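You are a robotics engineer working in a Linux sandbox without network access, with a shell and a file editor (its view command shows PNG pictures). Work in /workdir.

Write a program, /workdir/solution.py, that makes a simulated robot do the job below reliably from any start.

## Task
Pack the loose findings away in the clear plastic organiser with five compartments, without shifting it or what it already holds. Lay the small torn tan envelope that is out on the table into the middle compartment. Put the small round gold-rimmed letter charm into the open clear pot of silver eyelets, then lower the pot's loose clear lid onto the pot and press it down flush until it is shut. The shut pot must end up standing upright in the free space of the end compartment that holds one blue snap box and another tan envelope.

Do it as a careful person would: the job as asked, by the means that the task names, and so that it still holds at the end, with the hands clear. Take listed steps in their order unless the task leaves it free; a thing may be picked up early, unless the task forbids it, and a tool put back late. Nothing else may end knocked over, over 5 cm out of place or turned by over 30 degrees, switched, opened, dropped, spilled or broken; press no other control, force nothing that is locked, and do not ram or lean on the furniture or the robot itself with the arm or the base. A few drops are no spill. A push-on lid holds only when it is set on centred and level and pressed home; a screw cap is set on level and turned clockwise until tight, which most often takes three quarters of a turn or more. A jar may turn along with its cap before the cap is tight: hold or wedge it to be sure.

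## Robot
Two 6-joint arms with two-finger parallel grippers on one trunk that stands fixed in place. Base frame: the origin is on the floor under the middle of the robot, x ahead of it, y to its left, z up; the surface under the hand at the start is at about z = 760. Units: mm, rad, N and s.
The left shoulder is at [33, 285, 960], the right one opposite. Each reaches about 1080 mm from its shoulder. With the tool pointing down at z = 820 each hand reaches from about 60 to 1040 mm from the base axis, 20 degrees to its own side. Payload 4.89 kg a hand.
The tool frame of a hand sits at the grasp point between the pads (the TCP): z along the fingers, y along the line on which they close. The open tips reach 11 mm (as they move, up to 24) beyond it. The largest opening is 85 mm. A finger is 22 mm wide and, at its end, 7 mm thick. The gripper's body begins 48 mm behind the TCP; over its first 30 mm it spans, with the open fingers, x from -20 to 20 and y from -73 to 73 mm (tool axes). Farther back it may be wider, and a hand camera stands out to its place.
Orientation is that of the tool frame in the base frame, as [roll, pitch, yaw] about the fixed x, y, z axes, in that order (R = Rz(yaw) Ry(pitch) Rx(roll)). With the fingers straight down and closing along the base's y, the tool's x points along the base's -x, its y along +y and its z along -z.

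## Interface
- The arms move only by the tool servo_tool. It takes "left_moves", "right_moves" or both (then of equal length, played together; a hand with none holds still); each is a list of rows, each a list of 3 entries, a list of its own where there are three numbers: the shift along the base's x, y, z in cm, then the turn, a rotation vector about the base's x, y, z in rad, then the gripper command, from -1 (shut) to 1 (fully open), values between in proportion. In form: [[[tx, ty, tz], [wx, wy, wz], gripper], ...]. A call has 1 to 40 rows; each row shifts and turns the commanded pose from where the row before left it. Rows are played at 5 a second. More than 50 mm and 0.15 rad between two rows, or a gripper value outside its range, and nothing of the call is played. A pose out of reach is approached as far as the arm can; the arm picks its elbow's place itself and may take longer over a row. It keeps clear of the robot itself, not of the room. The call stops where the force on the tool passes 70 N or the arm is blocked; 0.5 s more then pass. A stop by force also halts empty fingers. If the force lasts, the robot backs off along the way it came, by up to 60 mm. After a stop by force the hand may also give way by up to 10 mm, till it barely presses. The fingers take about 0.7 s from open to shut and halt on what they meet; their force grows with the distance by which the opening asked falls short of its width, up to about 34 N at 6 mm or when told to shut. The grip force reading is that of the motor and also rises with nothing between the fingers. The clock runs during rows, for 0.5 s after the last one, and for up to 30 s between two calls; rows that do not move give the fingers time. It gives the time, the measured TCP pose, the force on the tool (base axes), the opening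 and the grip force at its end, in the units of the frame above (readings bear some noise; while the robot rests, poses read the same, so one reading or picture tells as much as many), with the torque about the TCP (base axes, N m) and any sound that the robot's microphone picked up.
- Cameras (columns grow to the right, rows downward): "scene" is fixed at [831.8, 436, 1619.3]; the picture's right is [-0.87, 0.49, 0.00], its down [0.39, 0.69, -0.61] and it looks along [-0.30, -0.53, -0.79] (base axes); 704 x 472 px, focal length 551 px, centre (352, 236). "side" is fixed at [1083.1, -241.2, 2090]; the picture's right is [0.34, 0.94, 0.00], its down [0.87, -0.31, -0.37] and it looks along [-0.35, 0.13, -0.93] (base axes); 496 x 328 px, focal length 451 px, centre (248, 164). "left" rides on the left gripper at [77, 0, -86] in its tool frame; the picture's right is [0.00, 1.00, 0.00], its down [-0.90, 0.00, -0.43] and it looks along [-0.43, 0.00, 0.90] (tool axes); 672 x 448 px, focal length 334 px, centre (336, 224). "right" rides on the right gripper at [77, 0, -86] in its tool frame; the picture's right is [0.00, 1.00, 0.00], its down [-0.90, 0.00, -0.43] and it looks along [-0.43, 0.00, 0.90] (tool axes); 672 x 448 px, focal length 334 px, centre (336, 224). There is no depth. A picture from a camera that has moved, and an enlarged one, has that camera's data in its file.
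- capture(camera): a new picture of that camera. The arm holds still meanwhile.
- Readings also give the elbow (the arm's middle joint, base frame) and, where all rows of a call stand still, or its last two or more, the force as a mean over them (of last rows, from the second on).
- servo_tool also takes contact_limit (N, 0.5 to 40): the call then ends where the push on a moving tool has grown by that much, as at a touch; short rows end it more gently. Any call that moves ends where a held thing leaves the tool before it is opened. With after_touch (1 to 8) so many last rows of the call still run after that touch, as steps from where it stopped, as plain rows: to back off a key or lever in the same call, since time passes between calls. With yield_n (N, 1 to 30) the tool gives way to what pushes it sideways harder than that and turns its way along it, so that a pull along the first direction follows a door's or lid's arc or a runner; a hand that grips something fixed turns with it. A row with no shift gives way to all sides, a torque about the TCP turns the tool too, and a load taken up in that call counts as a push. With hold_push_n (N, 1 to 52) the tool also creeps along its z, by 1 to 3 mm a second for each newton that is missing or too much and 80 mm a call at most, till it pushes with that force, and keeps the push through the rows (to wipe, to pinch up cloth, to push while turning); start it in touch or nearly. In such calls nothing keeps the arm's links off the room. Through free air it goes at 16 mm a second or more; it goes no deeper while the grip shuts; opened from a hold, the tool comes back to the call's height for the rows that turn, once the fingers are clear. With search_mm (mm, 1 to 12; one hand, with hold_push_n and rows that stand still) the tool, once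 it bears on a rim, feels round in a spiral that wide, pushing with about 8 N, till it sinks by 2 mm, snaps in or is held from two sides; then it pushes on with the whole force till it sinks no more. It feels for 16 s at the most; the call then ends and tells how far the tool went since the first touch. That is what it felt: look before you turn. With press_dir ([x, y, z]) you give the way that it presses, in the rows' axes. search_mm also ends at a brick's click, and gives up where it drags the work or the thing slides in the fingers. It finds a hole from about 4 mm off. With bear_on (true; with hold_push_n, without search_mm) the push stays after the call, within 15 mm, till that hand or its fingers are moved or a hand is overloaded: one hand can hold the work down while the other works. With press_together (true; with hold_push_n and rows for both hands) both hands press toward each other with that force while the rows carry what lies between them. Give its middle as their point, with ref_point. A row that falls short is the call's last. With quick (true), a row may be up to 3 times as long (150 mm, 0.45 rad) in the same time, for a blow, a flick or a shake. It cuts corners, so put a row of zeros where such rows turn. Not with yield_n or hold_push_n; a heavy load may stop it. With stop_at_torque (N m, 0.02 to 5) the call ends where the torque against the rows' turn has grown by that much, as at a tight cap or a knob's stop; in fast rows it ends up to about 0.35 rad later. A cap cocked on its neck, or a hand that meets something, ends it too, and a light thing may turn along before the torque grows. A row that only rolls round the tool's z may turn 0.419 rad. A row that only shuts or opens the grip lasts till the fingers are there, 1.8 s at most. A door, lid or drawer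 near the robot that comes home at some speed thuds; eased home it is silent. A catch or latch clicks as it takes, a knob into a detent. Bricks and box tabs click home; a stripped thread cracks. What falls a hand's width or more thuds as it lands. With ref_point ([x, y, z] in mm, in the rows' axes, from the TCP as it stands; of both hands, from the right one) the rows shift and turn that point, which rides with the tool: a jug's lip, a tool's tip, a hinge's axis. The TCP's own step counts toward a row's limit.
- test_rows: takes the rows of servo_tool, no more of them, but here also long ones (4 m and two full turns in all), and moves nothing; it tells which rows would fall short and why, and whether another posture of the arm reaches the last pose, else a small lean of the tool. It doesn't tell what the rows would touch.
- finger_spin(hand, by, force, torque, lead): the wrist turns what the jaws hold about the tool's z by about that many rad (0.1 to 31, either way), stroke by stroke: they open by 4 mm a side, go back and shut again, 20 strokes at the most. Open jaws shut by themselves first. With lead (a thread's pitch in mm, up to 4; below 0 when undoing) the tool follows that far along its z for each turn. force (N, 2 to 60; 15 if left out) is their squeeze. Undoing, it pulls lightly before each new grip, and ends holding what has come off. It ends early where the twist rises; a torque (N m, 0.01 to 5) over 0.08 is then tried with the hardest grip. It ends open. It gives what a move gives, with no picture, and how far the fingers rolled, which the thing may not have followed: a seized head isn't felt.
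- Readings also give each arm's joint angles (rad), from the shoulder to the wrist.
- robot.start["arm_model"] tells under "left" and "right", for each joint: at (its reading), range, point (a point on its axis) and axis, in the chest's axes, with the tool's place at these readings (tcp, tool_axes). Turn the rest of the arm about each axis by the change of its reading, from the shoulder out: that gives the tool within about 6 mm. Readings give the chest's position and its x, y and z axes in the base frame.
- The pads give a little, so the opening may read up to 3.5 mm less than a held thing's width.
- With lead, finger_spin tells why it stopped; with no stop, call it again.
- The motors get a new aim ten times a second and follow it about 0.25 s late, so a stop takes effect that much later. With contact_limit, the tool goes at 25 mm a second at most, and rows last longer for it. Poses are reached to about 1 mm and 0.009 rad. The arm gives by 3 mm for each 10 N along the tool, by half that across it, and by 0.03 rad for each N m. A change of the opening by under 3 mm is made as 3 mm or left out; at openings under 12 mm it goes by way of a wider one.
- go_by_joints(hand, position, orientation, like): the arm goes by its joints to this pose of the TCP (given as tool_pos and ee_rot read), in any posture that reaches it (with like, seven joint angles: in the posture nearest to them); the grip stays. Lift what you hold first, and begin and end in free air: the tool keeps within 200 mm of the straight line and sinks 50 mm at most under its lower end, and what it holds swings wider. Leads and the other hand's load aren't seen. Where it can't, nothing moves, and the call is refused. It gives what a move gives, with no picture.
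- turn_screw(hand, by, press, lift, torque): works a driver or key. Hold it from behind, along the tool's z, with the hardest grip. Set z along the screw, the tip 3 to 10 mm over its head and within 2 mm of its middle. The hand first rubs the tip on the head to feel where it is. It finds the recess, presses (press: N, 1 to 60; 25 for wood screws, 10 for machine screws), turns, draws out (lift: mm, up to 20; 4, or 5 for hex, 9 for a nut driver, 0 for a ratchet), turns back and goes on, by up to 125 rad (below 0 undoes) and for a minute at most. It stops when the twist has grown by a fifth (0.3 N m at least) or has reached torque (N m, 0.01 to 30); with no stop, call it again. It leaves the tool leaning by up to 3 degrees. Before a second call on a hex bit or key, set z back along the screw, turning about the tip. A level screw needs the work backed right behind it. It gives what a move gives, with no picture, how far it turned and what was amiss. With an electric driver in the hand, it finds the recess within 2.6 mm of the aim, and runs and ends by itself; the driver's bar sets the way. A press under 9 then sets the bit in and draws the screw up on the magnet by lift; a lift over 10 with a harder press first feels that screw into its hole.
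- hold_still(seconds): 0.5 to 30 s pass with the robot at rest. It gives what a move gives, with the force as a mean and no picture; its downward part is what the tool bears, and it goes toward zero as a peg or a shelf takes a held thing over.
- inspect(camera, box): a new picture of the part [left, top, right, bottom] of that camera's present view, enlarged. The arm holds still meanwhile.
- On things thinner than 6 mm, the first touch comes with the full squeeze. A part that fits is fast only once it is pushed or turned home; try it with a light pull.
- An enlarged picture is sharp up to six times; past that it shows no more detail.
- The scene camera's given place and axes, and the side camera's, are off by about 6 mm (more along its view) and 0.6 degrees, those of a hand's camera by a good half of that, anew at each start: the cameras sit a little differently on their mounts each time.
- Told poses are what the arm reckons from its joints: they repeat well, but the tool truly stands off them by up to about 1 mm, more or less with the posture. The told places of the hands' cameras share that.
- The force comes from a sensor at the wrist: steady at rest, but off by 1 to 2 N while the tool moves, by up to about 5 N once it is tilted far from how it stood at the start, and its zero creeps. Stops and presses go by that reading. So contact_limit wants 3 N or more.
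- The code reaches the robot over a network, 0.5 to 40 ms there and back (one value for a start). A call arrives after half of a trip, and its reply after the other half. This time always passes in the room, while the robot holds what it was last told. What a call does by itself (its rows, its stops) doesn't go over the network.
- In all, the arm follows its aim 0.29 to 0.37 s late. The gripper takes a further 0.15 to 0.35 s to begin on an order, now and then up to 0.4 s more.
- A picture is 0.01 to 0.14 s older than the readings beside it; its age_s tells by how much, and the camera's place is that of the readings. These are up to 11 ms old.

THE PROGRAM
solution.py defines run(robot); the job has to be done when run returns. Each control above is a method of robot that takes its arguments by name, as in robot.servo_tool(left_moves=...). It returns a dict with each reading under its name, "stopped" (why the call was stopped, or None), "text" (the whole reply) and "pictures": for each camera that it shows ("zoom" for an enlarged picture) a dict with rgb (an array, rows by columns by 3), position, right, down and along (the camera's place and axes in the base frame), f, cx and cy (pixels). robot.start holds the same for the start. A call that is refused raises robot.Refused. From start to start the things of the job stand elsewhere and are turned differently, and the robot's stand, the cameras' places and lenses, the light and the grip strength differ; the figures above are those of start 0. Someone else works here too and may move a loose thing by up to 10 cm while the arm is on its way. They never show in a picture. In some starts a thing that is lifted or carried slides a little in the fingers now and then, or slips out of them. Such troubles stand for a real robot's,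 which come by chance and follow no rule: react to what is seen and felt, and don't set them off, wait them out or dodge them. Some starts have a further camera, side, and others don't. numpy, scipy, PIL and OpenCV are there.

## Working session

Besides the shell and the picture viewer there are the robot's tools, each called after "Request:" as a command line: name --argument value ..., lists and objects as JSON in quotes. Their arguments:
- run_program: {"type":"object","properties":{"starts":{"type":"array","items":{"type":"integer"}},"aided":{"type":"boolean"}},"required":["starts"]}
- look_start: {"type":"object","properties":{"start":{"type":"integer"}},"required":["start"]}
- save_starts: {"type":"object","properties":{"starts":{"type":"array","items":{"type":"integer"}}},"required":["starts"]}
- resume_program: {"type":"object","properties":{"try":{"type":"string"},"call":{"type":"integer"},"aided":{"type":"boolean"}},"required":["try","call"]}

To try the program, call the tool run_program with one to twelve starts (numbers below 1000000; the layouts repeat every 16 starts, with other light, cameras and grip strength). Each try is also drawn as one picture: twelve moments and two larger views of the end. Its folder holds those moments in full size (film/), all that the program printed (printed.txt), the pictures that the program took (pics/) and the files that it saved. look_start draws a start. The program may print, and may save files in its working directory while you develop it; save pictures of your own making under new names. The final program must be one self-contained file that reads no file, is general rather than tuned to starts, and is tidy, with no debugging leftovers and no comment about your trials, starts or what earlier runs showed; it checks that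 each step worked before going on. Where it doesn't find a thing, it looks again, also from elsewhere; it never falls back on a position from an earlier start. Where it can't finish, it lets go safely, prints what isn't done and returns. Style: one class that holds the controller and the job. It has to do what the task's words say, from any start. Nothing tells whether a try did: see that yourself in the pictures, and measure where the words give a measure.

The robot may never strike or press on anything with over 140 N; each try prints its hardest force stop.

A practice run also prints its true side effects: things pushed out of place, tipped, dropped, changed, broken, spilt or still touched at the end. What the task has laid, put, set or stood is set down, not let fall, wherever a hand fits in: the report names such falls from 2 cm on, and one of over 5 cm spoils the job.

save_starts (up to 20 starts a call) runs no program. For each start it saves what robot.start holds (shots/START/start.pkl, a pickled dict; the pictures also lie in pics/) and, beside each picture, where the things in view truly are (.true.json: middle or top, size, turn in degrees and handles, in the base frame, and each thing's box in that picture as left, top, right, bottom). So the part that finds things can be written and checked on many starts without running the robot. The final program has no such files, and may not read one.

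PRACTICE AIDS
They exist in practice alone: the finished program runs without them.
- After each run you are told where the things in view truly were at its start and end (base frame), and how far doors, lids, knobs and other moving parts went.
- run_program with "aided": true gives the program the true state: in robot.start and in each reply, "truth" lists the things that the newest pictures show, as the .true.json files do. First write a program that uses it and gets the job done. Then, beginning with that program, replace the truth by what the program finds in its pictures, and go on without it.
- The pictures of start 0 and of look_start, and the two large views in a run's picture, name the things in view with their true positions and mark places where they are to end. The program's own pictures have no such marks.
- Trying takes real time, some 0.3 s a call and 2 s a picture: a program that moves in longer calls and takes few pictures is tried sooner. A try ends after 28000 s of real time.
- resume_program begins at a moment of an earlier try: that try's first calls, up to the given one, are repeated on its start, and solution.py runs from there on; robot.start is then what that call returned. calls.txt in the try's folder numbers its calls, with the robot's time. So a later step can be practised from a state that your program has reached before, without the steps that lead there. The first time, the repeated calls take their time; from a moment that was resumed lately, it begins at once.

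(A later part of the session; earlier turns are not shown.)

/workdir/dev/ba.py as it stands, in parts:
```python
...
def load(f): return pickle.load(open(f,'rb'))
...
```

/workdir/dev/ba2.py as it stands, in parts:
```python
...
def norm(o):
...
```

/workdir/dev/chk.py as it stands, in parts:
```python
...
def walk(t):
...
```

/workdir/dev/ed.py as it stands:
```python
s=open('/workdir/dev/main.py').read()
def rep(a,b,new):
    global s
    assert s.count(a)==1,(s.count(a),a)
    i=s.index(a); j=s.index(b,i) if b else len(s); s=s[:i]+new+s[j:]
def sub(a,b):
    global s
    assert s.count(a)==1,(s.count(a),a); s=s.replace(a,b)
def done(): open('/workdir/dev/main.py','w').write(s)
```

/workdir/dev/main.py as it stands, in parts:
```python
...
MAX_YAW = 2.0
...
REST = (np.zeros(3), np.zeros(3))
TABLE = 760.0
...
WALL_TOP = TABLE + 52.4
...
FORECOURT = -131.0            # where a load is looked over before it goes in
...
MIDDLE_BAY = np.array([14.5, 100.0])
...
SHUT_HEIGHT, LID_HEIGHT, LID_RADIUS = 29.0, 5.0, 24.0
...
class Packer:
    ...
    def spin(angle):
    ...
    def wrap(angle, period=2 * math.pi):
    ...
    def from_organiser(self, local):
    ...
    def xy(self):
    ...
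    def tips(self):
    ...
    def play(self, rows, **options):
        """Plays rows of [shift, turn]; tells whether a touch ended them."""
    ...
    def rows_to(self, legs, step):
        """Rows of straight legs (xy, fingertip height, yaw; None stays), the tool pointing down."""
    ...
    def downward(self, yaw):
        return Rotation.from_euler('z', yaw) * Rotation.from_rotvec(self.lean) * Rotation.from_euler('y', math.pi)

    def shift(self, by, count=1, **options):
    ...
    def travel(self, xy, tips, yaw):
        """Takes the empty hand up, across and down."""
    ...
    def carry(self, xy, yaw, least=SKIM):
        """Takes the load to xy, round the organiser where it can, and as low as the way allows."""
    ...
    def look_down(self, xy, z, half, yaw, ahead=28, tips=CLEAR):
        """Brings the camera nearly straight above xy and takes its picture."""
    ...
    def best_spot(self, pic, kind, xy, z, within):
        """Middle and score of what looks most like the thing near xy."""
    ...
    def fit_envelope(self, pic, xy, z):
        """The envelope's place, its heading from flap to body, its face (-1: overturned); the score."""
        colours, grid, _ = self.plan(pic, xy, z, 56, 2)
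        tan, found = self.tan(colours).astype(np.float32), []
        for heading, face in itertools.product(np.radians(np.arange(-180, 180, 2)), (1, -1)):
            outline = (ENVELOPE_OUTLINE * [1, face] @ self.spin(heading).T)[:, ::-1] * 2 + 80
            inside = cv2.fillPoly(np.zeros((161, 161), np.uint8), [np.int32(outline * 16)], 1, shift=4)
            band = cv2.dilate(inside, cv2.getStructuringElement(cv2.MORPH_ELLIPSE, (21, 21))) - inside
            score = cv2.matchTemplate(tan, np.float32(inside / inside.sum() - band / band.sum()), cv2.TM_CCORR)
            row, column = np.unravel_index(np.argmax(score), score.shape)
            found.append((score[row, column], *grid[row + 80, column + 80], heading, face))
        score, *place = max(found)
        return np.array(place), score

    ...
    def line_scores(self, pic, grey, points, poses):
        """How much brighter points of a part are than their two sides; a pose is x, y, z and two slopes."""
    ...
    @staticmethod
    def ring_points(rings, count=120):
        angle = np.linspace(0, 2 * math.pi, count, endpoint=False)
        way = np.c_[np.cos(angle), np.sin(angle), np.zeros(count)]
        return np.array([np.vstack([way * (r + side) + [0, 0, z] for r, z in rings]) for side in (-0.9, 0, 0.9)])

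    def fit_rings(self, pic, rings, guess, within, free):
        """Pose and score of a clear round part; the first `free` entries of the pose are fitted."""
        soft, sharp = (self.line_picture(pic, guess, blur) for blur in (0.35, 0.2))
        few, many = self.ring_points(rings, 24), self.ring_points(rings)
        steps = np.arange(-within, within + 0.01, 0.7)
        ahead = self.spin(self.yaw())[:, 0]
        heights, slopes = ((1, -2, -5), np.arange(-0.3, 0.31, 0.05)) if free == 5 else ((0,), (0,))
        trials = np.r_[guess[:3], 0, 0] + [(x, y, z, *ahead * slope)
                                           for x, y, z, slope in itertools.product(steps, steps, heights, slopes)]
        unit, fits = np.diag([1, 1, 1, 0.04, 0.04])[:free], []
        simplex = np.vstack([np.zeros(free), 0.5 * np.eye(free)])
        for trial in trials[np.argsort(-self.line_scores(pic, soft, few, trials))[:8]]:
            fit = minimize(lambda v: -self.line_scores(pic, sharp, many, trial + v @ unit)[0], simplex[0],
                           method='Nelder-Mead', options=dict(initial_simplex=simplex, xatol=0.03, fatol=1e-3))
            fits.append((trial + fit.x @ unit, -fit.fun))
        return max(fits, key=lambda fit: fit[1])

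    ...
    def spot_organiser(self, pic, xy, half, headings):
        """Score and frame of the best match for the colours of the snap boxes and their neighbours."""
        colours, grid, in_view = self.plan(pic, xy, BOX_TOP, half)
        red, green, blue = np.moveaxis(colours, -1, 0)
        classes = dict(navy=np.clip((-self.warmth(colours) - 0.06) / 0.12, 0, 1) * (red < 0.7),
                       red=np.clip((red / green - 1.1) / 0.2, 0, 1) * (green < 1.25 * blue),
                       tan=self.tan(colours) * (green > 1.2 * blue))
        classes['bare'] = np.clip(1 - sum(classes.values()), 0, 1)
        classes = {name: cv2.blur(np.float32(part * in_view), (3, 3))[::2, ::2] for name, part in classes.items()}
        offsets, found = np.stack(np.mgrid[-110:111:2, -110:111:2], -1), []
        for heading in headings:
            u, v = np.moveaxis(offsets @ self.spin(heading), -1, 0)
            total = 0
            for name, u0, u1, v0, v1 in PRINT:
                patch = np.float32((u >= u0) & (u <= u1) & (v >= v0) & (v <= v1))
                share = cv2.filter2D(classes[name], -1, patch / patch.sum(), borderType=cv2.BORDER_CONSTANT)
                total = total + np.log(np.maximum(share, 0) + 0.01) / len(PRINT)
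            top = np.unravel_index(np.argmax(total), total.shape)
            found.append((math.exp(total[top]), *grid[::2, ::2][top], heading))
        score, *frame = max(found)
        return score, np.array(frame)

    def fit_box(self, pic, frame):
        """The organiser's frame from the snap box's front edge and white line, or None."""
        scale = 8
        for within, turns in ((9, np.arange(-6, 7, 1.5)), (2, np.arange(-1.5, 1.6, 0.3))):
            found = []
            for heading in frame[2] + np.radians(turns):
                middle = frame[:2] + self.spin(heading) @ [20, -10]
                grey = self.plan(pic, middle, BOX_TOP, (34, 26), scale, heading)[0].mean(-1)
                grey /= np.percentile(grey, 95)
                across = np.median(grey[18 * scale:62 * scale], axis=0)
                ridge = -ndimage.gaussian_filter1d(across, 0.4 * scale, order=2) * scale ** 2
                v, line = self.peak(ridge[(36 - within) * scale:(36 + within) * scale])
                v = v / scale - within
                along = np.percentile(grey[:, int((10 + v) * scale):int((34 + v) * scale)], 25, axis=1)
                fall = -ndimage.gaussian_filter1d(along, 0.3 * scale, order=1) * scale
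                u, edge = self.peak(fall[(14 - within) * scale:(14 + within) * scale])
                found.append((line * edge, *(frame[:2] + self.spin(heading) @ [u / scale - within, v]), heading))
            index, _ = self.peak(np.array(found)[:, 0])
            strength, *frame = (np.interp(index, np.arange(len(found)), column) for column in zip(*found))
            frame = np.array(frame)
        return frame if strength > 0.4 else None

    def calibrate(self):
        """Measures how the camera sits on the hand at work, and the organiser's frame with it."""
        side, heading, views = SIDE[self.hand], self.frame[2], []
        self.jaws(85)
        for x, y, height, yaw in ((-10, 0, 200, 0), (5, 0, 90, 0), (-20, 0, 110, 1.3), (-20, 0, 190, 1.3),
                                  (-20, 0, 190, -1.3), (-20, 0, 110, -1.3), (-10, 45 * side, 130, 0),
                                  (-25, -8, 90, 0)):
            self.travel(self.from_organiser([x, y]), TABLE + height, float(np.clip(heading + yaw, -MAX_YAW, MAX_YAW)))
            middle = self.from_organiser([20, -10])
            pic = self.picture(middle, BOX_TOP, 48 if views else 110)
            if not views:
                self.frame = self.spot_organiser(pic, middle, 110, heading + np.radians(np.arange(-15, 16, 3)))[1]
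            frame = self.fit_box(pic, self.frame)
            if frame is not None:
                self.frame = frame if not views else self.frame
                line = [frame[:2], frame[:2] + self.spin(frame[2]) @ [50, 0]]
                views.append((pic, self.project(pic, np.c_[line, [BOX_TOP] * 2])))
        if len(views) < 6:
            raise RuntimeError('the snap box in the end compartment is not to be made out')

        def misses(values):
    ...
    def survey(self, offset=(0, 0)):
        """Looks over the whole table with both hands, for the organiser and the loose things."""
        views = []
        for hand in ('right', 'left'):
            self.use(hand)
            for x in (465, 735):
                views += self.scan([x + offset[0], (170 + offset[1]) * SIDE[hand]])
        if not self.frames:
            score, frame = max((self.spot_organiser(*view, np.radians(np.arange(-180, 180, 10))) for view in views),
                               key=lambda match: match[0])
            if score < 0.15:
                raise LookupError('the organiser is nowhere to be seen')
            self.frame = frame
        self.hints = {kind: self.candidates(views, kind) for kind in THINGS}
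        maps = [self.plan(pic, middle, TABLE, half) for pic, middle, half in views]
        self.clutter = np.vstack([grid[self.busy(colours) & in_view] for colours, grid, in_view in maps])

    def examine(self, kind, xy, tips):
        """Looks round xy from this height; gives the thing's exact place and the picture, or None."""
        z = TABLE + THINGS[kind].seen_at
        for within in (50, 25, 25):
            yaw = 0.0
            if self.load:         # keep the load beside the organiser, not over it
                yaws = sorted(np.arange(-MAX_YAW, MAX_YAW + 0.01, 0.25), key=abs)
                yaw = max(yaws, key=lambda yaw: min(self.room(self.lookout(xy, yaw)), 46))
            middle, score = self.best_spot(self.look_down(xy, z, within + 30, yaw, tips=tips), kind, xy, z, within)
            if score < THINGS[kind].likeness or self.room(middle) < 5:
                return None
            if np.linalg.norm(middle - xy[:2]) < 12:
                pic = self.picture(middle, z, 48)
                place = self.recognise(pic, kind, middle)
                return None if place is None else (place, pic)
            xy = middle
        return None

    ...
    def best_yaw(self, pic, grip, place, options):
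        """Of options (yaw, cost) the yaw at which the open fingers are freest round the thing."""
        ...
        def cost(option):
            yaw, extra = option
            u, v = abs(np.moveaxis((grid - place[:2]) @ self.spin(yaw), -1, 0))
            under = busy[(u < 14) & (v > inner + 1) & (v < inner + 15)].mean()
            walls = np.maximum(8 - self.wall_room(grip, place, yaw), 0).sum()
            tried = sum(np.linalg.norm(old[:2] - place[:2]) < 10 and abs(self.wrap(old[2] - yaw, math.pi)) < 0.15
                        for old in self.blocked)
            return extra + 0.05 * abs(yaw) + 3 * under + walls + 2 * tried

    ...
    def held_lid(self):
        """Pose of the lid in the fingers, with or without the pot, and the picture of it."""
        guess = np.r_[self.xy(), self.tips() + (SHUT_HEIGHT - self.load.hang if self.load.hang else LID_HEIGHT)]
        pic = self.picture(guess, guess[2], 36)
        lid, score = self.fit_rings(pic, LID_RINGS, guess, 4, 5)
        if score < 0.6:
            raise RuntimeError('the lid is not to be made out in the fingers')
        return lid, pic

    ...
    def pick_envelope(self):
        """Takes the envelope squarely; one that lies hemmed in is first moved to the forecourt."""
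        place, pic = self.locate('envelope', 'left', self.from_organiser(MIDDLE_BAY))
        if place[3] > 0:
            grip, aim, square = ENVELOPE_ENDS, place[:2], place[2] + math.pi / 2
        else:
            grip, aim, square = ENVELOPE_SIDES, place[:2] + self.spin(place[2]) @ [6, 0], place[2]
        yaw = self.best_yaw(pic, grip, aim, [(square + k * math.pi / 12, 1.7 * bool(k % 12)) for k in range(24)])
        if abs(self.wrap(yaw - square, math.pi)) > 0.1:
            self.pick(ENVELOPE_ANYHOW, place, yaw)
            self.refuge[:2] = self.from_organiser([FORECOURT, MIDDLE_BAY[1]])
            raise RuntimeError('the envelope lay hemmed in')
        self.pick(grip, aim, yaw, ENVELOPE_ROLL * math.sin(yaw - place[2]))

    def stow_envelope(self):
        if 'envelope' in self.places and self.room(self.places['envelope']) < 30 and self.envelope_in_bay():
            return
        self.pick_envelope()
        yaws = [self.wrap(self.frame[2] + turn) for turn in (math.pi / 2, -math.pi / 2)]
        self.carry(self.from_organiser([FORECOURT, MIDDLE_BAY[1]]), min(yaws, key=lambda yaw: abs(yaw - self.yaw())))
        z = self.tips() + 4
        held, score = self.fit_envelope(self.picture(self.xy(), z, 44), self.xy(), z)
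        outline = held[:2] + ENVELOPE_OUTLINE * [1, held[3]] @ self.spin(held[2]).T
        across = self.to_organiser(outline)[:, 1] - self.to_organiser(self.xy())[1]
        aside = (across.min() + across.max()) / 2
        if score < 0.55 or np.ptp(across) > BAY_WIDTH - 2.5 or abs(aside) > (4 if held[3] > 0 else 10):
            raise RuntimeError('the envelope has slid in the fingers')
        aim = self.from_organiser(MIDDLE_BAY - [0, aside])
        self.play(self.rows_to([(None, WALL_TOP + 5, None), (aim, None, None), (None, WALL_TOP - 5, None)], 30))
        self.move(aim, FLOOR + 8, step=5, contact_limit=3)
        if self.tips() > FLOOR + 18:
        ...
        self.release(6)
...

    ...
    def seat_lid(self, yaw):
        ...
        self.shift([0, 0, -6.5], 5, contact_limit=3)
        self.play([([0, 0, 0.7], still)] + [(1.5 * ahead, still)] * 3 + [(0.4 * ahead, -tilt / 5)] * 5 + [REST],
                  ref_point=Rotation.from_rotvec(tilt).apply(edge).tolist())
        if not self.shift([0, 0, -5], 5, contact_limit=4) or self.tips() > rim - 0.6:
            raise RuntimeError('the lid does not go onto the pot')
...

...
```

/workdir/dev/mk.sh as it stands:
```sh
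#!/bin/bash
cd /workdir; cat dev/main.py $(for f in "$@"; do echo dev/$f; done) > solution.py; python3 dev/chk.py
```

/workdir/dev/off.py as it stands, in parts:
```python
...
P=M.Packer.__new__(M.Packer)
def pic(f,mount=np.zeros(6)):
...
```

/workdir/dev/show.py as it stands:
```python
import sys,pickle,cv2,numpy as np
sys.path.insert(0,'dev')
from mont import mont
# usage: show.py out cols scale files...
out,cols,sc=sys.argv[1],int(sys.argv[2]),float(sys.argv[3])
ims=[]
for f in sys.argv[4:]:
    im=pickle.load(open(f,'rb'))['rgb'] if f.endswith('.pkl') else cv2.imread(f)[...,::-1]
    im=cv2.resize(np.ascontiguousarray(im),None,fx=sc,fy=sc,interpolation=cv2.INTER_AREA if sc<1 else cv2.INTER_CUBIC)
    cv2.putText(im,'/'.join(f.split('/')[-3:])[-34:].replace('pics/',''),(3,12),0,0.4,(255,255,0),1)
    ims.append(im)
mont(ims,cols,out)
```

```bash
cd /workdir && python3 - <<'E'
import sys; sys.path.insert(0,'dev')
from ed import *
sub("""        return Rotation.from_euler('z', yaw) * Rotation.from_rotvec(self.lean) * Rotation.from_euler('y', math.pi)
""","""        lean = Rotation.from_rotvec(self.lean)
        return Rotation.from_euler('z', yaw) * lean * Rotation.from_euler('y', math.pi)
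""")
sub("""            score = cv2.matchTemplate(tan, np.float32(inside / inside.sum() - band / band.sum()), cv2.TM_CCORR)
""","""            template = np.float32(inside / inside.sum() - band / band.sum())
            score = cv2.matchTemplate(tan, template, cv2.TM_CCORR)
""")
sub("""    def ring_points(rings, count=120):
""","""    def ring_points(rings, count=120):
        \"\"\"Points just inside, on and just outside the rings.\"\"\"
""")
sub("""        return np.array([np.vstack([way * (r + side) + [0, 0, z] for r, z in rings]) for side in (-0.9, 0, 0.9)])
""","""        return np.array([np.vstack([way * (r + side) + [0, 0, z] for r, z in rings])
                         for side in (-0.9, 0, 0.9)])
""")
sub("""        trials = np.r_[guess[:3], 0, 0] + [(x, y, z, *ahead * slope)
                                           for x, y, z, slope in itertools.product(steps, steps, heights, slopes)]
""","""        offsets = itertools.product(steps, steps, heights, slopes)
        seeds = np.r_[guess[:3], 0, 0] + [(x, y, z, *ahead * slope) for x, y, z, slope in offsets]
""")
sub("""        for trial in trials[np.argsort(-self.line_scores(pic, soft, few, trials))[:8]]:
            fit = minimize(lambda v: -self.line_scores(pic, sharp, many, trial + v @ unit)[0], simplex[0],
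                           method='Nelder-Mead', options=dict(initial_simplex=simplex, xatol=0.03, fatol=1e-3))
            fits.append((trial + fit.x @ unit, -fit.fun))
""","""        options = dict(initial_simplex=simplex, xatol=0.03, fatol=1e-3)
        for seed in seeds[np.argsort(-self.line_scores(pic, soft, few, seeds))[:8]]:
            fit = minimize(lambda v: -self.line_scores(pic, sharp, many, seed + v @ unit)[0], simplex[0],
                           method='Nelder-Mead', options=options)
            fits.append((seed + fit.x @ unit, -fit.fun))
""")
sub("""        classes = {name: cv2.blur(np.float32(part * in_view), (3, 3))[::2, ::2] for name, part in classes.items()}
""","""        classes = {name: cv2.blur(np.float32(part * in_view), (3, 3))[::2, ::2]
                   for name, part in classes.items()}
""")
sub("""                found.append((line * edge, *(frame[:2] + self.spin(heading) @ [u / scale - within, v]), heading))
""","""                corner = frame[:2] + self.spin(heading) @ [u / scale - within, v]
                found.append((line * edge, *corner, heading))
""")
sub("""            self.travel(self.from_organiser([x, y]), TABLE + height, float(np.clip(heading + yaw, -MAX_YAW, MAX_YAW)))
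""","""            yaw = float(np.clip(heading + yaw, -MAX_YAW, MAX_YAW))
            self.travel(self.from_organiser([x, y]), TABLE + height, yaw)
""")
sub("""                self.frame = self.spot_organiser(pic, middle, 110, heading + np.radians(np.arange(-15, 16, 3)))[1]
""","""                headings = heading + np.radians(np.arange(-15, 16, 3))
                _, self.frame = self.spot_organiser(pic, middle, 110, headings)
""")
sub("""            score, frame = max((self.spot_organiser(*view, np.radians(np.arange(-180, 180, 10))) for view in views),
                               key=lambda match: match[0])
""","""            headings = np.radians(np.arange(-180, 180, 10))
            matches = [self.spot_organiser(*view, headings) for view in views]
            score, frame = max(matches, key=lambda match: match[0])
""")
sub("""            middle, score = self.best_spot(self.look_down(xy, z, within + 30, yaw, tips=tips), kind, xy, z, within)
""","""            pic = self.look_down(xy, z, within + 30, yaw, tips=tips)
            middle, score = self.best_spot(pic, kind, xy, z, within)
""")
sub("""            tried = sum(np.linalg.norm(old[:2] - place[:2]) < 10 and abs(self.wrap(old[2] - yaw, math.pi)) < 0.15
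                        for old in self.blocked)
""","""            tried = sum(abs(self.wrap(old[2] - yaw, math.pi)) < 0.15
                        for old in self.blocked if np.linalg.norm(old[:2] - place[:2]) < 10)
""")
sub("""        guess = np.r_[self.xy(), self.tips() + (SHUT_HEIGHT - self.load.hang if self.load.hang else LID_HEIGHT)]
""","""        above = SHUT_HEIGHT - self.load.hang if self.load.hang else LID_HEIGHT
        guess = np.r_[self.xy(), self.tips() + above]
""")
sub("""        yaw = self.best_yaw(pic, grip, aim, [(square + k * math.pi / 12, 1.7 * bool(k % 12)) for k in range(24)])
""","""        options = [(square + k * math.pi / 12, 1.7 if k % 12 else 0) for k in range(24)]
        yaw = self.best_yaw(pic, grip, aim, options)
""")
sub("""        self.carry(self.from_organiser([FORECOURT, MIDDLE_BAY[1]]), min(yaws, key=lambda yaw: abs(yaw - self.yaw())))
""","""        lengthwise = min(yaws, key=lambda yaw: abs(yaw - self.yaw()))
        self.carry(self.from_organiser([FORECOURT, MIDDLE_BAY[1]]), lengthwise)
""")
sub("""        self.play(self.rows_to([(None, WALL_TOP + 5, None), (aim, None, None), (None, WALL_TOP - 5, None)], 30))
""","""        over_wall = [(None, WALL_TOP + 5, None), (aim, None, None), (None, WALL_TOP - 5, None)]
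        self.play(self.rows_to(over_wall, 30))
""")
sub("""        self.play([([0, 0, 0.7], still)] + [(1.5 * ahead, still)] * 3 + [(0.4 * ahead, -tilt / 5)] * 5 + [REST],
                  ref_point=Rotation.from_rotvec(tilt).apply(edge).tolist())
""","""        draw, level = [(1.5 * ahead, still)] * 3, [(0.4 * ahead, -tilt / 5)] * 5
        self.play([([0, 0, 0.7], still), *draw, *level, REST],
                  ref_point=Rotation.from_rotvec(tilt).apply(edge).tolist())
""")
done()
E
awk 'length>110{print NR": "$0}' dev/main.py; dev/mk.sh; cp dev/main.py dev/m4.py; head -12 runs/036_start6/calls.txt | cut -c1-150; ls runs/036_start6 runs/036_start6/film | tr '\n' ' '
```

```text
1 0.1 s capture
2 0.1 s capture
3 3.0 s servo_tool
4 5.2 s servo_tool
5 5.2 s inspect
6 5.2 s inspect
7 7.5 s servo_tool
8 7.5 s inspect
9 7.5 s inspect
10 11.0 s servo_tool
11 13.9 s servo_tool
12 13.9 s inspect
runs/036_start6: calls.txt film film.png log.txt pics printed.txt solution.py  runs/036_start6/film: 00_0s.png 01_11s.png 02_48s.png 03_68s.png 04_88s.png 05_109s.png 06_131s.png 07_161s.png 08_195s.png 09_236s.png 10_276s.png 11_298s.png 
```

Request:
run_program --starts '[100,101,102,103,104,105,106,107,108,109]'

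```text
start 100: the program ran to its end; ended at 356 s after 190 calls; force stops 0; side effects: none; picture: runs/039_start100/film.png
truly, at the start (base frame, mm): torn envelope middle [543.0, 198.0, 765.0], turned -150.0 degrees; organiser third bay top [748.0, 99.0, 762.0], turned -90.0 degrees; letter charm middle [610.0, -116.0, 761.0], turned 41.0 degrees; eyelet pot middle [535.0, -336.0, 773.0], turned 47.0 degrees; organiser fifth bay top [748.0, -9.0, 762.0], turned -90.0 degrees; setting mat middle [730.0, -235.0, 761.0], turned -88.0 degrees; eyelet dish middle [750.0, -430.0, 772.0], turned -90.0 degrees; purple gem jar middle [692.0, 153.0, 782.0], turned -90.0 degrees; topaz gem jar middle [712.0, 153.0, 782.0], turned -90.0 degrees; eyelet pot lid middle [553.0, 20.0, 762.0], turned -90.0 degrees; green button middle [699.0, 232.0, 774.0], turned -70.0 degrees; cream button middle [711.0, 212.0, 774.0], turned -70.0 degrees; brad box middle [699.0, 212.0, 767.0], turned -90.0 degrees; amber gem jar middle [732.0, 153.0, 782.0], turned -90.0 degrees; maroon button middle [710.0, 232.0, 774.0], turned -70.0 degrees; ribbon slide middle [707.0, 98.0, 763.0], turned -90.0 degrees
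truly, at the end (base frame, mm): torn envelope middle [736.0, 99.0, 769.0], turned -88.0 degrees; organiser third bay top [748.0, 99.0, 762.0], turned -90.0 degrees; letter charm middle [691.0, -11.0, 776.0], turned 48.0 degrees; eyelet pot middle [696.0, -8.0, 775.0], turned 46.0 degrees; organiser fifth bay top [748.0, -9.0, 762.0], turned -90.0 degrees
truly, parts that move: yellow setter grip slides from 0 (shut) to 40 (open) mm: -0 at the start, -0 to -0 on the way, -0 at the end; organiser lid turns from 0 (shut) to 144 (open) degrees: 144.1 at the start, 144.1 to 144.1 on the way, 144.1 at the end; red setter grip slides from 0 (shut) to 40 (open) mm: -0 at the start, -0 to -0 on the way, -0 at the end; teal setter grip slides from 0 (shut) to 40 (open) mm: -0 at the start, -0 to -0 on the way, -0 at the end; bead scale tare button slides from 0 (shut) to 2 (open) mm: -0 at the start, -0 to -0 on the way, -0 at the end
lay the envelope into the middle compartment: the fingers missed the envelope
All is packed.

start 101: the program ran to its end; ended at 347 s after 164 calls; force stops 0; side effects: none; picture: runs/039_start101/film.png
truly, at the start (base frame, mm): torn envelope middle [508.0, -14.0, 765.0], turned -141.0 degrees; organiser third bay top [798.0, 49.0, 762.0], turned -90.0 degrees; letter charm middle [483.0, -156.0, 761.0], turned 131.0 degrees; eyelet pot middle [656.0, -310.0, 773.0], turned 14.0 degrees; organiser fifth bay top [798.0, -59.0, 762.0], turned -90.0 degrees; gem jar lid middle [729.0, 103.0, 782.0], turned -90.0 degrees; brass button middle [736.0, 175.0, 774.0], turned -70.0 degrees; purple gem jar middle [742.0, 103.0, 782.0], turned -90.0 degrees; eyelet pot lid middle [603.0, -30.0, 762.0], turned -90.0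 degrees; brad box middle [749.0, 162.0, 767.0], turned -90.0 degrees; maroon button middle [760.0, 181.0, 774.0], turned -70.0 degrees; cream button middle [761.0, 162.0, 774.0], turned -70.0 degrees; topaz gem jar middle [762.0, 103.0, 782.0], turned -90.0 degrees; black button middle [771.0, 181.0, 773.0], turned -70.0 degrees; amber gem jar middle [782.0, 103.0, 782.0], turned -90.0 degrees; ribbon slide middle [757.0, 48.0, 763.0], turned -90.0 degrees
truly, at the end (base frame, mm): torn envelope middle [784.0, 49.0, 769.0], turned -88.0 degrees; organiser third bay top [798.0, 49.0, 762.0], turned -90.0 degrees; letter charm middle [742.0, -58.0, 775.0], turned 134.0 degrees; eyelet pot middle [745.0, -57.0, 775.0], turned 15.0 degrees; organiser fifth bay top [798.0, -59.0, 762.0], turned -90.0 degrees
truly, parts that move: yellow setter grip slides from 0 (shut) to 40 (open) mm: -0 at the start, -0 to -0 on the way, -0 at the end; organiser lid turns from 0 (shut) to 144 (open) degrees: 144.1 at the start, 144.1 to 144.1 on the way, 144.1 at the end; red setter grip slides from 0 (shut) to 40 (open) mm: -0 at the start, -0 to -0 on the way, -0 at the end; teal setter grip slides from 0 (shut) to 40 (open) mm: -0 at the start, -0 to -0 on the way, -0 at the end
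lay the envelope into the middle compartment: the envelope slipped out of the fingers
All is packed.

start 102: the program did not end by itself; ended at 202 s after 110 calls; force stops 0; side effects: none; picture: runs/039_start102/film.png
truly, at the start (base frame, mm): torn envelope middle [511.0, -13.0, 765.0], turned 55.0 degrees; organiser third bay top [798.0, 49.0, 762.0], turned -90.0 degrees; letter charm middle [540.0, -158.0, 761.0], turned -100.0 degrees; eyelet pot middle [508.0, -216.0, 773.0], turned 123.0 degrees; organiser fifth bay top [798.0, -59.0, 762.0], turned -90.0 degrees; gem jar lid middle [729.0, 103.0, 782.0], turned -90.0 degrees; eyelet pot lid middle [603.0, -30.0, 762.0], turned -90.0 degrees; purple gem jar middle [742.0, 103.0, 782.0], turned -90.0 degrees; brass button middle [736.0, 175.0, 774.0], turned -70.0 degrees; topaz gem jar middle [762.0, 103.0, 782.0], turned -90.0 degrees; brad box middle [749.0, 162.0, 767.0], turned -90.0 degrees; cream button middle [761.0, 162.0, 774.0], turned -70.0 degrees; maroon button middle [760.0, 181.0, 774.0], turned -70.0 degrees; black button middle [771.0, 181.0, 773.0], turned -70.0 degrees; amber gem jar middle [782.0, 103.0, 782.0], turned -90.0 degrees; ribbon slide middle [757.0, 48.0, 763.0], turned -90.0 degrees
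truly, at the end (base frame, mm): torn envelope middle [783.0, 50.0, 770.0], turned 91.0 degrees; organiser third bay top [798.0, 49.0, 762.0], turned -90.0 degrees; letter charm middle [510.0, -217.0, 774.0], turned -101.0 degrees; eyelet pot middle [508.0, -216.0, 773.0], turned 123.0 degrees; organiser fifth bay top [798.0, -59.0, 762.0], turned -90.0 degrees; eyelet pot lid middle [603.0, -30.0, 762.0], turned -90.0 degrees; setting mat middle [780.0, -285.0, 761.0], turned -89.0 degrees; pewter flower snap box middle [805.0, -62.0, 773.0], turned -90.0 degrees; gold star snap box middle [757.0, -5.0, 773.0], turned -91.0 degrees; ribbon slide middle [756.0, 48.0, 763.0], turned -90.0 degrees; moonstone envelope middle [849.0, -61.0, 777.0], turned -90.0 degrees; bronze flower snap box middle [833.0, -5.0, 773.0], turned -90.0 degrees; bead organiser middle [801.0, 50.0, 787.0], turned -90.0 degrees; gem jar lid middle [729.0, 103.0, 782.0], turned -90.0 degrees; eyelet dish middle [800.0, -480.0, 772.0], turned -90.0 degrees; black star snap box middle [863.0, -5.0, 790.0], turned -90.0 degrees
truly, parts that move: yellow setter grip slides from 0 (shut) to 40 (open) mm: -0 at the start, -0 to -0 on the way, -0 at the end; organiser lid turns from 0 (shut) to 144 (open) degrees: 144.1 at the start, 144.1 to 144.1 on the way, 144.1 at the end; red setter grip slides from 0 (shut) to 40 (open) mm: -0 at the start, -0 to -0 on the way, -0 at the end; teal setter grip slides from 0 (shut) to 40 (open) mm: -0 at the start, -0 to -0 on the way, -0 at the end

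start 103: the program ran to its end; ended at 369 s after 205 calls; force stops 0; side effects: envelope torn was dropped, not set down; torn envelope was let fall 5 cm into its place; picture: runs/039_start103/film.png
truly, at the start (base frame, mm): torn envelope middle [661.0, 336.0, 765.0], turned -26.0 degrees; organiser third bay top [798.0, 99.0, 762.0], turned -90.0 degrees; letter charm middle [639.0, -279.0, 761.0], turned -29.0 degrees; eyelet pot middle [452.0, 35.0, 773.0], turned -31.0 degrees; organiser fifth bay top [798.0, -9.0, 762.0], turned -90.0 degrees; press lever middle [851.0, 590.0, 902.0], turned to -48.0 degrees (shut -48.0, open 1.0); green button middle [749.0, 232.0, 774.0], turned -70.0 degrees; brass button middle [736.0, 225.0, 774.0], turned -70.0 degrees; maroon button middle [760.0, 232.0, 774.0], turned -70.0 degrees; black button middle [771.0, 232.0, 773.0], turned -70.0 degrees; navy button middle [737.0, 211.0, 774.0], turned -70.0 degrees; cream button middle [761.0, 212.0, 774.0], turned -70.0 degrees; brad box middle [749.0, 212.0, 767.0], turned -90.0 degrees; seed bead bag middle [834.0, 212.0, 788.0], turned -90.0 degrees; gem jar lid middle [729.0, 153.0, 782.0], turned -90.0 degrees; red eyelet setter middle [924.0, 209.0, 842.0], turned -90.0 degrees
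truly, at the end (base frame, mm): torn envelope middle [774.0, 97.0, 768.0], turned -79.0 degrees; organiser third bay top [798.0, 99.0, 762.0], turned -90.0 degrees; letter charm middle [742.0, -6.0, 776.0], turned 63.0 degrees; eyelet pot middle [745.0, -9.0, 775.0], turned -31.0 degrees; organiser fifth bay top [798.0, -9.0, 762.0], turned -90.0 degrees
truly, parts that move: press lever turns from -48 (shut) to 1 (open) degrees: -48 at the start, -48 to -48 on the way, -48 at the end; yellow setter grip slides from 0 (shut) to 40 (open) mm: -0 at the start, -0 to -0 on the way, -0 at the end; teal setter grip slides from 0 (shut) to 40 (open) mm: -0 at the start, -0 to -0 on the way, -0 at the end; red setter grip slides from 0 (shut) to 40 (open) mm: -0 at the start, -0 to -0 on the way, -0 at the end; organiser lid turns from 0 (shut) to 144 (open) degrees: 144.1 at the start, 144.1 to 144.1 on the way, 144.1 at the end
lay the envelope into the middle compartment: the envelope slipped out of the fingers
put the charm into the pot: the charm slipped out of the fingers
shut the pot: the lid does not go onto the pot
All is packed.

start 104: the program ran to its end; ended at 467 s after 263 calls; force stops 0; side effects: none; picture: runs/039_start104/film.png
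truly, at the start (base frame, mm): torn envelope middle [529.0, 208.0, 765.0], turned 44.0 degrees; organiser third bay top [848.0, 99.0, 762.0], turned -90.0 degrees; letter charm middle [518.0, -346.0, 761.0], turned -103.0 degrees; eyelet pot middle [504.0, -19.0, 773.0], turned -177.0 degrees; organiser fifth bay top [848.0, -9.0, 762.0], turned -90.0 degrees; brass button middle [786.0, 225.0, 774.0], turned -70.0 degrees; green button middle [799.0, 232.0, 774.0], turned -70.0 degrees; navy button middle [787.0, 211.0, 774.0], turned -70.0 degrees; maroon button middle [810.0, 232.0, 774.0], turned -70.0 degrees; cream button middle [811.0, 212.0, 774.0], turned -70.0 degrees; black button middle [821.0, 232.0, 773.0], turned -70.0 degrees; brad box middle [799.0, 212.0, 767.0], turned -90.0 degrees; gem jar lid middle [779.0, 153.0, 782.0], turned -90.0 degrees; purple gem jar middle [792.0, 153.0, 782.0], turned -90.0 degrees; topaz gem jar middle [812.0, 153.0, 782.0], turned -90.0 degrees; amber gem jar middle [832.0, 153.0, 782.0], turned -90.0 degrees
truly, at the end (base frame, mm): torn envelope middle [834.0, 102.0, 769.0], turned 91.0 degrees; organiser third bay top [848.0, 99.0, 762.0], turned -90.0 degrees; letter charm middle [795.0, -10.0, 776.0], turned -88.0 degrees; eyelet pot middle [796.0, -9.0, 775.0], turned -179.0 degrees; organiser fifth bay top [848.0, -9.0, 762.0], turned -90.0 degrees
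truly, parts that move: teal setter grip slides from 0 (shut) to 40 (open) mm: -0 at the start, -0 to -0 on the way, -0 at the end; yellow setter grip slides from 0 (shut) to 40 (open) mm: -0 at the start, -0 to -0 on the way, -0 at the end
lay the envelope into the middle compartment: the envelope slipped out of the fingers
lay the envelope into the middle compartment: the envelope slipped out of the fingers
lay the envelope into the middle compartment: the envelope slipped out of the fingers
lay the envelope into the middle compartment: the envelope lay hemmed in
put the charm into the pot: the fingers missed the charm
All is packed.

start 105: the program ran to its end; ended at 628 s after 360 calls; force stops 0; side effects: setter medium was pushed out of place; setter large was pushed out of place; organiser lid was changed; picture: runs/039_start105/film.png
truly, at the start (base frame, mm): torn envelope middle [476.0, 288.0, 765.0], turned 126.0 degrees; organiser third bay top [748.0, 49.0, 762.0], turned -90.0 degrees; letter charm middle [670.0, -426.0, 761.0], turned -4.0 degrees; eyelet pot middle [444.0, -255.0, 773.0], turned -60.0 degrees; organiser fifth bay top [748.0, -59.0, 762.0], turned -90.0 degrees; gem jar lid middle [679.0, 103.0, 782.0], turned -90.0 degrees; purple gem jar middle [692.0, 103.0, 782.0], turned -90.0 degrees; navy button middle [687.0, 161.0, 774.0], turned -70.0 degrees; brass button middle [686.0, 175.0, 774.0], turned -70.0 degrees; topaz gem jar middle [712.0, 103.0, 782.0], turned -90.0 degrees; green button middle [699.0, 182.0, 774.0], turned -70.0 degrees; cream button middle [711.0, 162.0, 774.0], turned -70.0 degrees; maroon button middle [710.0, 182.0, 774.0], turned -70.0 degrees; amber gem jar middle [732.0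, 103.0, 782.0], turned -90.0 degrees; brad box middle [699.0, 162.0, 767.0], turned -90.0 degrees; black button middle [721.0, 182.0, 773.0], turned -70.0 degrees
truly, at the end (base frame, mm): torn envelope middle [710.0, 57.0, 769.0], turned 93.0 degrees; organiser third bay top [731.0, 53.0, 762.0], turned -94.0 degrees; letter charm middle [668.0, -50.0, 782.0], turned 0.0 degrees; eyelet pot middle [676.0, -51.0, 785.0], turned -71.0 degrees; organiser fifth bay top [724.0, -55.0, 762.0], turned -94.0 degrees; press lever middle [801.0, 540.0, 902.0], turned to -48.0 degrees (shut -48.0, open 1.0)
truly, parts that move: press lever turns from -48 (shut) to 1 (open) degrees: -48 at the start, -48 to -48 on the way, -48 at the end; yellow setter grip slides from 0 (shut) to 40 (open) mm: -0 at the start, -0 to -0 on the way, -0 at the end; organiser lid turns from 0 (shut) to 144 (open) degrees: 144.1 at the start, 144.1 to 190 on the way, 190 at the end; red setter grip slides from 0 (shut) to 40 (open) mm: -0 at the start, -0 to -0 on the way, -0 at the end; teal setter grip slides from 0 (shut) to 40 (open) mm: -0 at the start, -0 to -0 on the way, -0 at the end; bead scale tare button slides from 0 (shut) to 2 (open) mm: -0 at the start, -0 to -0 on the way, -0 at the end; bottom inner right cabinet drawer slides from 0 (shut) to 125 (open) mm: 0 at the start, 0 to 0 on the way, 0 at the end; bottom far right cabinet drawer slides from 0 (shut) to 125 (open) mm: 0 at the start, 0 to 0 on the way, 0 at the end
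stand the pot in the end compartment: the free space in the end compartment is too short for the pot
stand the pot in the end compartment: the free space in the end compartment is too short for the pot
stand the pot in the end compartment: the pot is not seen standing in the end compartment
stand the pot in the end compartment: the pot is nowhere to be seen
stand the pot in the end compartment: the pot is nowhere to be seen
stand the pot in the end compartment: the pot is nowhere to be seen
Not done: stand the pot in the end compartment

start 106: the program ran to its end; ended at 468 s after 220 calls; force stops 0; side effects: none; picture: runs/039_start106/film.png
truly, at the start (base frame, mm): torn envelope middle [600.0, 350.0, 765.0], turned -121.0 degrees; organiser third bay top [848.0, 99.0, 762.0], turned -90.0 degrees; letter charm middle [815.0, -83.0, 761.0], turned -112.0 degrees; eyelet pot middle [589.0, -313.0, 773.0], turned -18.0 degrees; organiser fifth bay top [848.0, -9.0, 762.0], turned -90.0 degrees; brass button middle [786.0, 225.0, 774.0], turned -70.0 degrees; navy button middle [787.0, 211.0, 774.0], turned -70.0 degrees; maroon button middle [810.0, 231.0, 774.0], turned -70.0 degrees; gem jar lid middle [779.0, 153.0, 782.0], turned -90.0 degrees; brad box middle [800.0, 212.0, 767.0], turned -90.0 degrees; cream button middle [811.0, 212.0, 774.0], turned -70.0 degrees; purple gem jar middle [792.0, 153.0, 782.0], turned -90.0 degrees; topaz gem jar middle [812.0, 153.0, 782.0], turned -90.0 degrees; amber gem jar middle [832.0, 153.0, 782.0], turned -90.0 degrees; mauve gem jar middle [852.0, 153.0, 782.0], turned -90.0 degrees; seed bead bag middle [884.0, 212.0, 788.0], turned -90.0 degrees
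truly, at the end (base frame, mm): torn envelope middle [835.0, 99.0, 769.0], turned -89.0 degrees; organiser third bay top [848.0, 99.0, 762.0], turned -90.0 degrees; letter charm middle [793.0, -7.0, 776.0], turned -112.0 degrees; eyelet pot middle [796.0, -9.0, 775.0], turned -20.0 degrees; organiser fifth bay top [848.0, -9.0, 762.0], turned -90.0 degrees
truly, parts that move: teal setter grip slides from 0 (shut) to 40 (open) mm: -0 at the start, -0 to -0 on the way, -0 at the end; yellow setter grip slides from 0 (shut) to 40 (open) mm: -0 at the start, -0 to -0 on the way, -0 at the end; press lever turns from -48 (shut) to 1 (open) degrees: -48 at the start, -48 to -48 on the way, -48 at the end; organiser lid turns from 0 (shut) to 144 (open) degrees: 144.1 at the start, 144.1 to 144.1 on the way, 144.1 at the end; bead scale tare button slides from 0 (shut) to 2 (open) mm: -0 at the start, -0 to -0 on the way, -0 at the end
lay the envelope into the middle compartment: the envelope slipped out of the fingers
lay the envelope into the middle compartment: the fingers missed the envelope
lay the envelope into the middle compartment: the envelope lay hemmed in
All is packed.

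start 107: the program ran to its end; ended at 381 s after 204 calls; force stops 0; side effects: none; picture: runs/039_start107/film.png
truly, at the start (base frame, mm): torn envelope middle [460.0, 310.0, 765.0], turned 64.0 degrees; organiser third bay top [798.0, 149.0, 762.0], turned -90.0 degrees; letter charm middle [687.0, 39.0, 761.0], turned 151.0 degrees; eyelet pot middle [478.0, 116.0, 773.0], turned 30.0 degrees; organiser fifth bay top [798.0, 41.0, 762.0], turned -90.0 degrees; brass button middle [736.0, 275.0, 774.0], turned -70.0 degrees; gem jar lid middle [729.0, 203.0, 782.0], turned -90.0 degrees; maroon button middle [760.0, 281.0, 774.0], turned -70.0 degrees; brad box middle [750.0, 262.0, 767.0], turned -90.0 degrees; cream button middle [761.0, 262.0, 774.0], turned -70.0 degrees; purple gem jar middle [742.0, 203.0, 782.0], turned -90.0 degrees; black button middle [771.0, 281.0, 773.0], turned -70.0 degrees; topaz gem jar middle [762.0, 203.0, 782.0], turned -90.0 degrees; amber gem jar middle [782.0, 203.0, 782.0], turned -90.0 degrees; eyelet pot lid middle [603.0, 70.0, 762.0], turned -90.0 degrees; mauve gem jar middle [802.0, 203.0, 782.0], turned -90.0 degrees
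truly, at the end (base frame, mm): torn envelope middle [783.0, 151.0, 770.0], turned 92.0 degrees; organiser third bay top [798.0, 149.0, 762.0], turned -90.0 degrees; letter charm middle [740.0, 42.0, 776.0], turned 161.0 degrees; eyelet pot middle [745.0, 42.0, 775.0], turned 26.0 degrees; organiser fifth bay top [798.0, 41.0, 762.0], turned -90.0 degrees
truly, parts that move: teal setter grip slides from 0 (shut) to 40 (open) mm: -0 at the start, -0 to -0 on the way, -0 at the end; yellow setter grip slides from 0 (shut) to 40 (open) mm: -0 at the start, -0 to -0 on the way, -0 at the end; organiser lid turns from 0 (shut) to 144 (open) degrees: 144.1 at the start, 144.1 to 144.1 on the way, 144.1 at the end; red setter grip slides from 0 (shut) to 40 (open) mm: -0 at the start, -0 to -0 on the way, -0 at the end
shut the pot: the lid does not go onto the pot
shut the pot: the lid lay askew on the pot
shut the pot: the lid lay askew on the pot
All is packed.

start 108: the program ran to its end; ended at 350 s after 175 calls; force stops 0; side effects: none; picture: runs/039_start108/film.png
truly, at the start (base frame, mm): torn envelope middle [570.0, 227.0, 765.0], turned -16.0 degrees; organiser third bay top [798.0, 99.0, 762.0], turned -90.0 degrees; letter charm middle [545.0, 11.0, 761.0], turned 77.0 degrees; eyelet pot middle [506.0, 113.0, 773.0], turned -39.0 degrees; organiser fifth bay top [798.0, -9.0, 762.0], turned -90.0 degrees; eyelet pot lid middle [603.0, 20.0, 762.0], turned -90.0 degrees; setting mat middle [780.0, -235.0, 761.0], turned -89.0 degrees; pewter flower snap box middle [805.0, -12.0, 773.0], turned -90.0 degrees; gold star snap box middle [757.0, 45.0, 773.0], turned -91.0 degrees; brass button middle [736.0, 225.0, 774.0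], turned -70.0 degrees; navy button middle [737.0, 211.0, 774.0], turned -70.0 degrees; gem jar lid middle [729.0, 153.0, 782.0], turned -90.0 degrees; green button middle [749.0, 232.0, 774.0], turned -70.0 degrees; maroon button middle [760.0, 231.0, 774.0], turned -70.0 degrees; purple gem jar middle [742.0, 153.0, 782.0], turned -90.0 degrees; moonstone envelope middle [849.0, -11.0, 777.0], turned -90.0 degrees
truly, at the end (base frame, mm): torn envelope middle [785.0, 98.0, 769.0], turned -89.0 degrees; organiser third bay top [798.0, 99.0, 762.0], turned -90.0 degrees; letter charm middle [744.0, -7.0, 776.0], turned 96.0 degrees; eyelet pot middle [746.0, -8.0, 775.0], turned -40.0 degrees; organiser fifth bay top [798.0, -9.0, 762.0], turned -90.0 degrees
truly, parts that move: yellow setter grip slides from 0 (shut) to 40 (open) mm: -0 at the start, -0 to -0 on the way, -0 at the end; teal setter grip slides from 0 (shut) to 40 (open) mm: -0 at the start, -0 to -0 on the way, -0 at the end; red setter grip slides from 0 (shut) to 40 (open) mm: -0 at the start, -0 to -0 on the way, -0 at the end; organiser lid turns from 0 (shut) to 144 (open) degrees: 144.1 at the start, 144.1 to 144.1 on the way, 144.1 at the end
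All is packed.

start 109: the program did not end by itself; ended at 282 s after 158 calls; force stops 0; side effects: none; picture: runs/039_start109/film.png
truly, at the start (base frame, mm): torn envelope middle [476.0, -11.0, 765.0], turned 38.0 degrees; organiser third bay top [798.0, 99.0, 762.0], turned -90.0 degrees; letter charm middle [613.0, -314.0, 761.0], turned -83.0 degrees; eyelet pot middle [490.0, -186.0, 773.0], turned 71.0 degrees; organiser fifth bay top [798.0, -9.0, 762.0], turned -90.0 degrees; eyelet pot lid middle [603.0, 20.0, 762.0], turned -90.0 degrees; gem jar lid middle [729.0, 153.0, 782.0], turned -90.0 degrees; purple gem jar middle [742.0, 153.0, 782.0], turned -90.0 degrees; brass button middle [736.0, 225.0, 774.0], turned -70.0 degrees; topaz gem jar middle [762.0, 153.0, 782.0], turned -90.0 degrees; ribbon slide middle [757.0, 98.0, 763.0], turned -90.0 degrees; gold star snap box middle [757.0, 45.0, 773.0], turned -91.0 degrees; brad box middle [749.0, 212.0, 767.0], turned -90.0 degrees; cream button middle [761.0, 212.0, 774.0], turned -70.0 degrees; amber gem jar middle [782.0, 153.0, 782.0], turned -90.0 degrees; maroon button middle [760.0, 232.0, 774.0], turned -70.0 degrees
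truly, at the end (base frame, mm): torn envelope middle [783.0, 102.0, 770.0], turned 92.0 degrees; organiser third bay top [798.0, 99.0, 762.0], turned -90.0 degrees; letter charm middle [491.0, -189.0, 774.0], turned -70.0 degrees; eyelet pot middle [493.0, -186.0, 773.0], turned 70.0 degrees; organiser fifth bay top [798.0, -9.0, 762.0], turned -90.0 degrees; eyelet pot lid middle [495.0, -186.0, 787.0], turned -92.0 degrees; setting mat middle [780.0, -235.0, 761.0], turned -88.0 degrees; pewter flower snap box middle [805.0, -12.0, 773.0], turned -90.0 degrees; gold star snap box middle [757.0, 45.0, 773.0], turned -91.0 degrees; eyelet dish middle [800.0, -430.0, 772.0], turned -90.0 degrees; ribbon slide middle [757.0, 98.0, 763.0], turned -90.0 degrees; moonstone envelope middle [849.0, -10.0, 777.0], turned -90.0 degrees; bronze flower snap box middle [833.0, 45.0, 773.0], turned -90.0 degrees; bead organiser middle [801.0, 100.0, 787.0], turned -90.0 degrees; gem jar lid middle [729.0, 153.0, 782.0], turned -90.0 degrees; black star snap box middle [863.0, 45.0, 790.0], turned -90.0 degrees
truly, parts that move: yellow setter grip slides from 0 (shut) to 40 (open) mm: -0 at the start, -0 to -0 on the way, -0 at the end; teal setter grip slides from 0 (shut) to 40 (open) mm: -0 at the start, -0 to -0 on the way, -0 at the end; red setter grip slides from 0 (shut) to 40 (open) mm: -0 at the start, -0 to -0 on the way, -0 at the end; organiser lid turns from 0 (shut) to 144 (open) degrees: 144.1 at the start, 144.1 to 144.1 on the way, 144.1 at the end
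put the charm into the pot: the fingers missed the charm
```

```bash
cd /workdir
free -g | head -2; nproc; for s in 102 109; do ls runs/039_start$s; tail -3 runs/039_start$s/calls.txt; cat runs/039_start$s/printed.txt | tail -3; done; cat /sys/fs/cgroup/memory.max /sys/fs/cgroup/memory.events 2>/dev/null | tr '\n' ' '; awk '{print $1,$2,$4}' runs/039_start105/calls.txt | sed -n '140,215p' | grep -E "inspect" | tr '\n' ';'
```

```text
               total        used        free      shared  buff/cache   available
Mem:               3           0           3           0           0           3
2
calls.txt
film
film.png
pics
printed.txt
solution.py
108 202.1 s servo_tool
109 202.2 s inspect
110 202.3 s inspect
calls.txt
film
film.png
pics
printed.txt
solution.py
156 281.7 s servo_tool
157 281.7 s inspect
158 281.9 s inspect
put the charm into the pot: the fingers missed the charm
143 267.6 inspect;144 267.8 inspect;152 289.5 inspect;154 292.9 inspect;157 295.7 inspect;159 299.1 inspect;162 301.9 inspect;164 305.3 inspect;166 308.0 inspect;167 308.2 inspect;177 324.8 inspect;180 330.3 inspect;187 338.7 inspect;190 342.1 inspect;192 344.5 inspect;194 347.6 inspect;196 349.1 inspect;198 350.6 inspect;200 352.0 inspect;202 353.4 inspect;204 354.7 inspect;206 356.1 inspect;208 360.3 inspect;209 360.3 inspect;211 362.4 inspect;212 362.4 inspect;215 368.7 inspect;
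```

```bash
cd /workdir && cat dev/off.py; cat > /tmp/mem.py <<'E'
import sys,resource,time; sys.path.insert(0,'/workdir/dev')
from off import *
p=P(); p.yaw=lambda:0.0
pc=pic('/workdir/runs/039_start109/pics/158_zoom.png')
t=time.time(); print(p.fit_rings(pc,M.LID_RINGS,np.r_[493,-186,791.],13,5),time.time()-t, resource.getrusage(0).ru_maxrss/1e6,'GB')
E
python3 /tmp/mem.py; python3 dev/show.py /tmp/m.png 3 0.6 runs/039_start105/pics/{152,154,157,159,162,164,177,180,187}_zoom.png
```

```text
import sys,json,cv2,numpy as np,importlib.util,pickle,math
spec=importlib.util.spec_from_file_location('m','/workdir/dev/main.py'); M=importlib.util.module_from_spec(spec); spec.loader.exec_module(M)
P=M.Packer.__new__(M.Packer)
def pic(f,mount=np.zeros(6)):
    if f.endswith('.pkl'): p=pickle.load(open(f,'rb'))
    else:
        p=json.load(open(f[:-4]+'.json')); p['rgb']=cv2.imread(f)[...,::-1].copy()
    for k in('position','right','down','along'): p[k]=np.array(p[k],float)
    return P.mounted(p,np.array(mount,float))
def draw(p,pts,im=None,col=(255,0,0),sc=1):
    if im is None: im=cv2.resize(p['rgb'],None,fx=sc,fy=sc,interpolation=cv2.INTER_CUBIC)
    for q in (P.project(p,np.asarray(pts).reshape(-1,3))+0.5)*sc-0.5: cv2.circle(im,(int(q[0]*16),int(q[1]*16)),12,col,-1,cv2.LINE_AA,4)
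    return im
def save(im,f='/tmp/a.png'): cv2.imwrite(f,np.ascontiguousarray(im[...,::-1]))Traceback (most recent call last):
  File "/tmp/mem.py", line 3, in <module>
    p=P(); p.yaw=lambda:0.0
TypeError: 'Packer' object is not callable
[ WARN:0@0.009] global loadsave.cpp:275 findDecoder imread_('runs/039_start105/pics/152_zoom.png'): can't open/read file: check file path/integrity
Traceback (most recent call last):
  File "/workdir/dev/show.py", line 8, in <module>
    im=pickle.load(open(f,'rb'))['rgb'] if f.endswith('.pkl') else cv2.imread(f)[...,::-1]
                                                                   ~~~~~~~~~~~~~^^^^^^^^^^
TypeError: 'NoneType' object is not subscriptable
```

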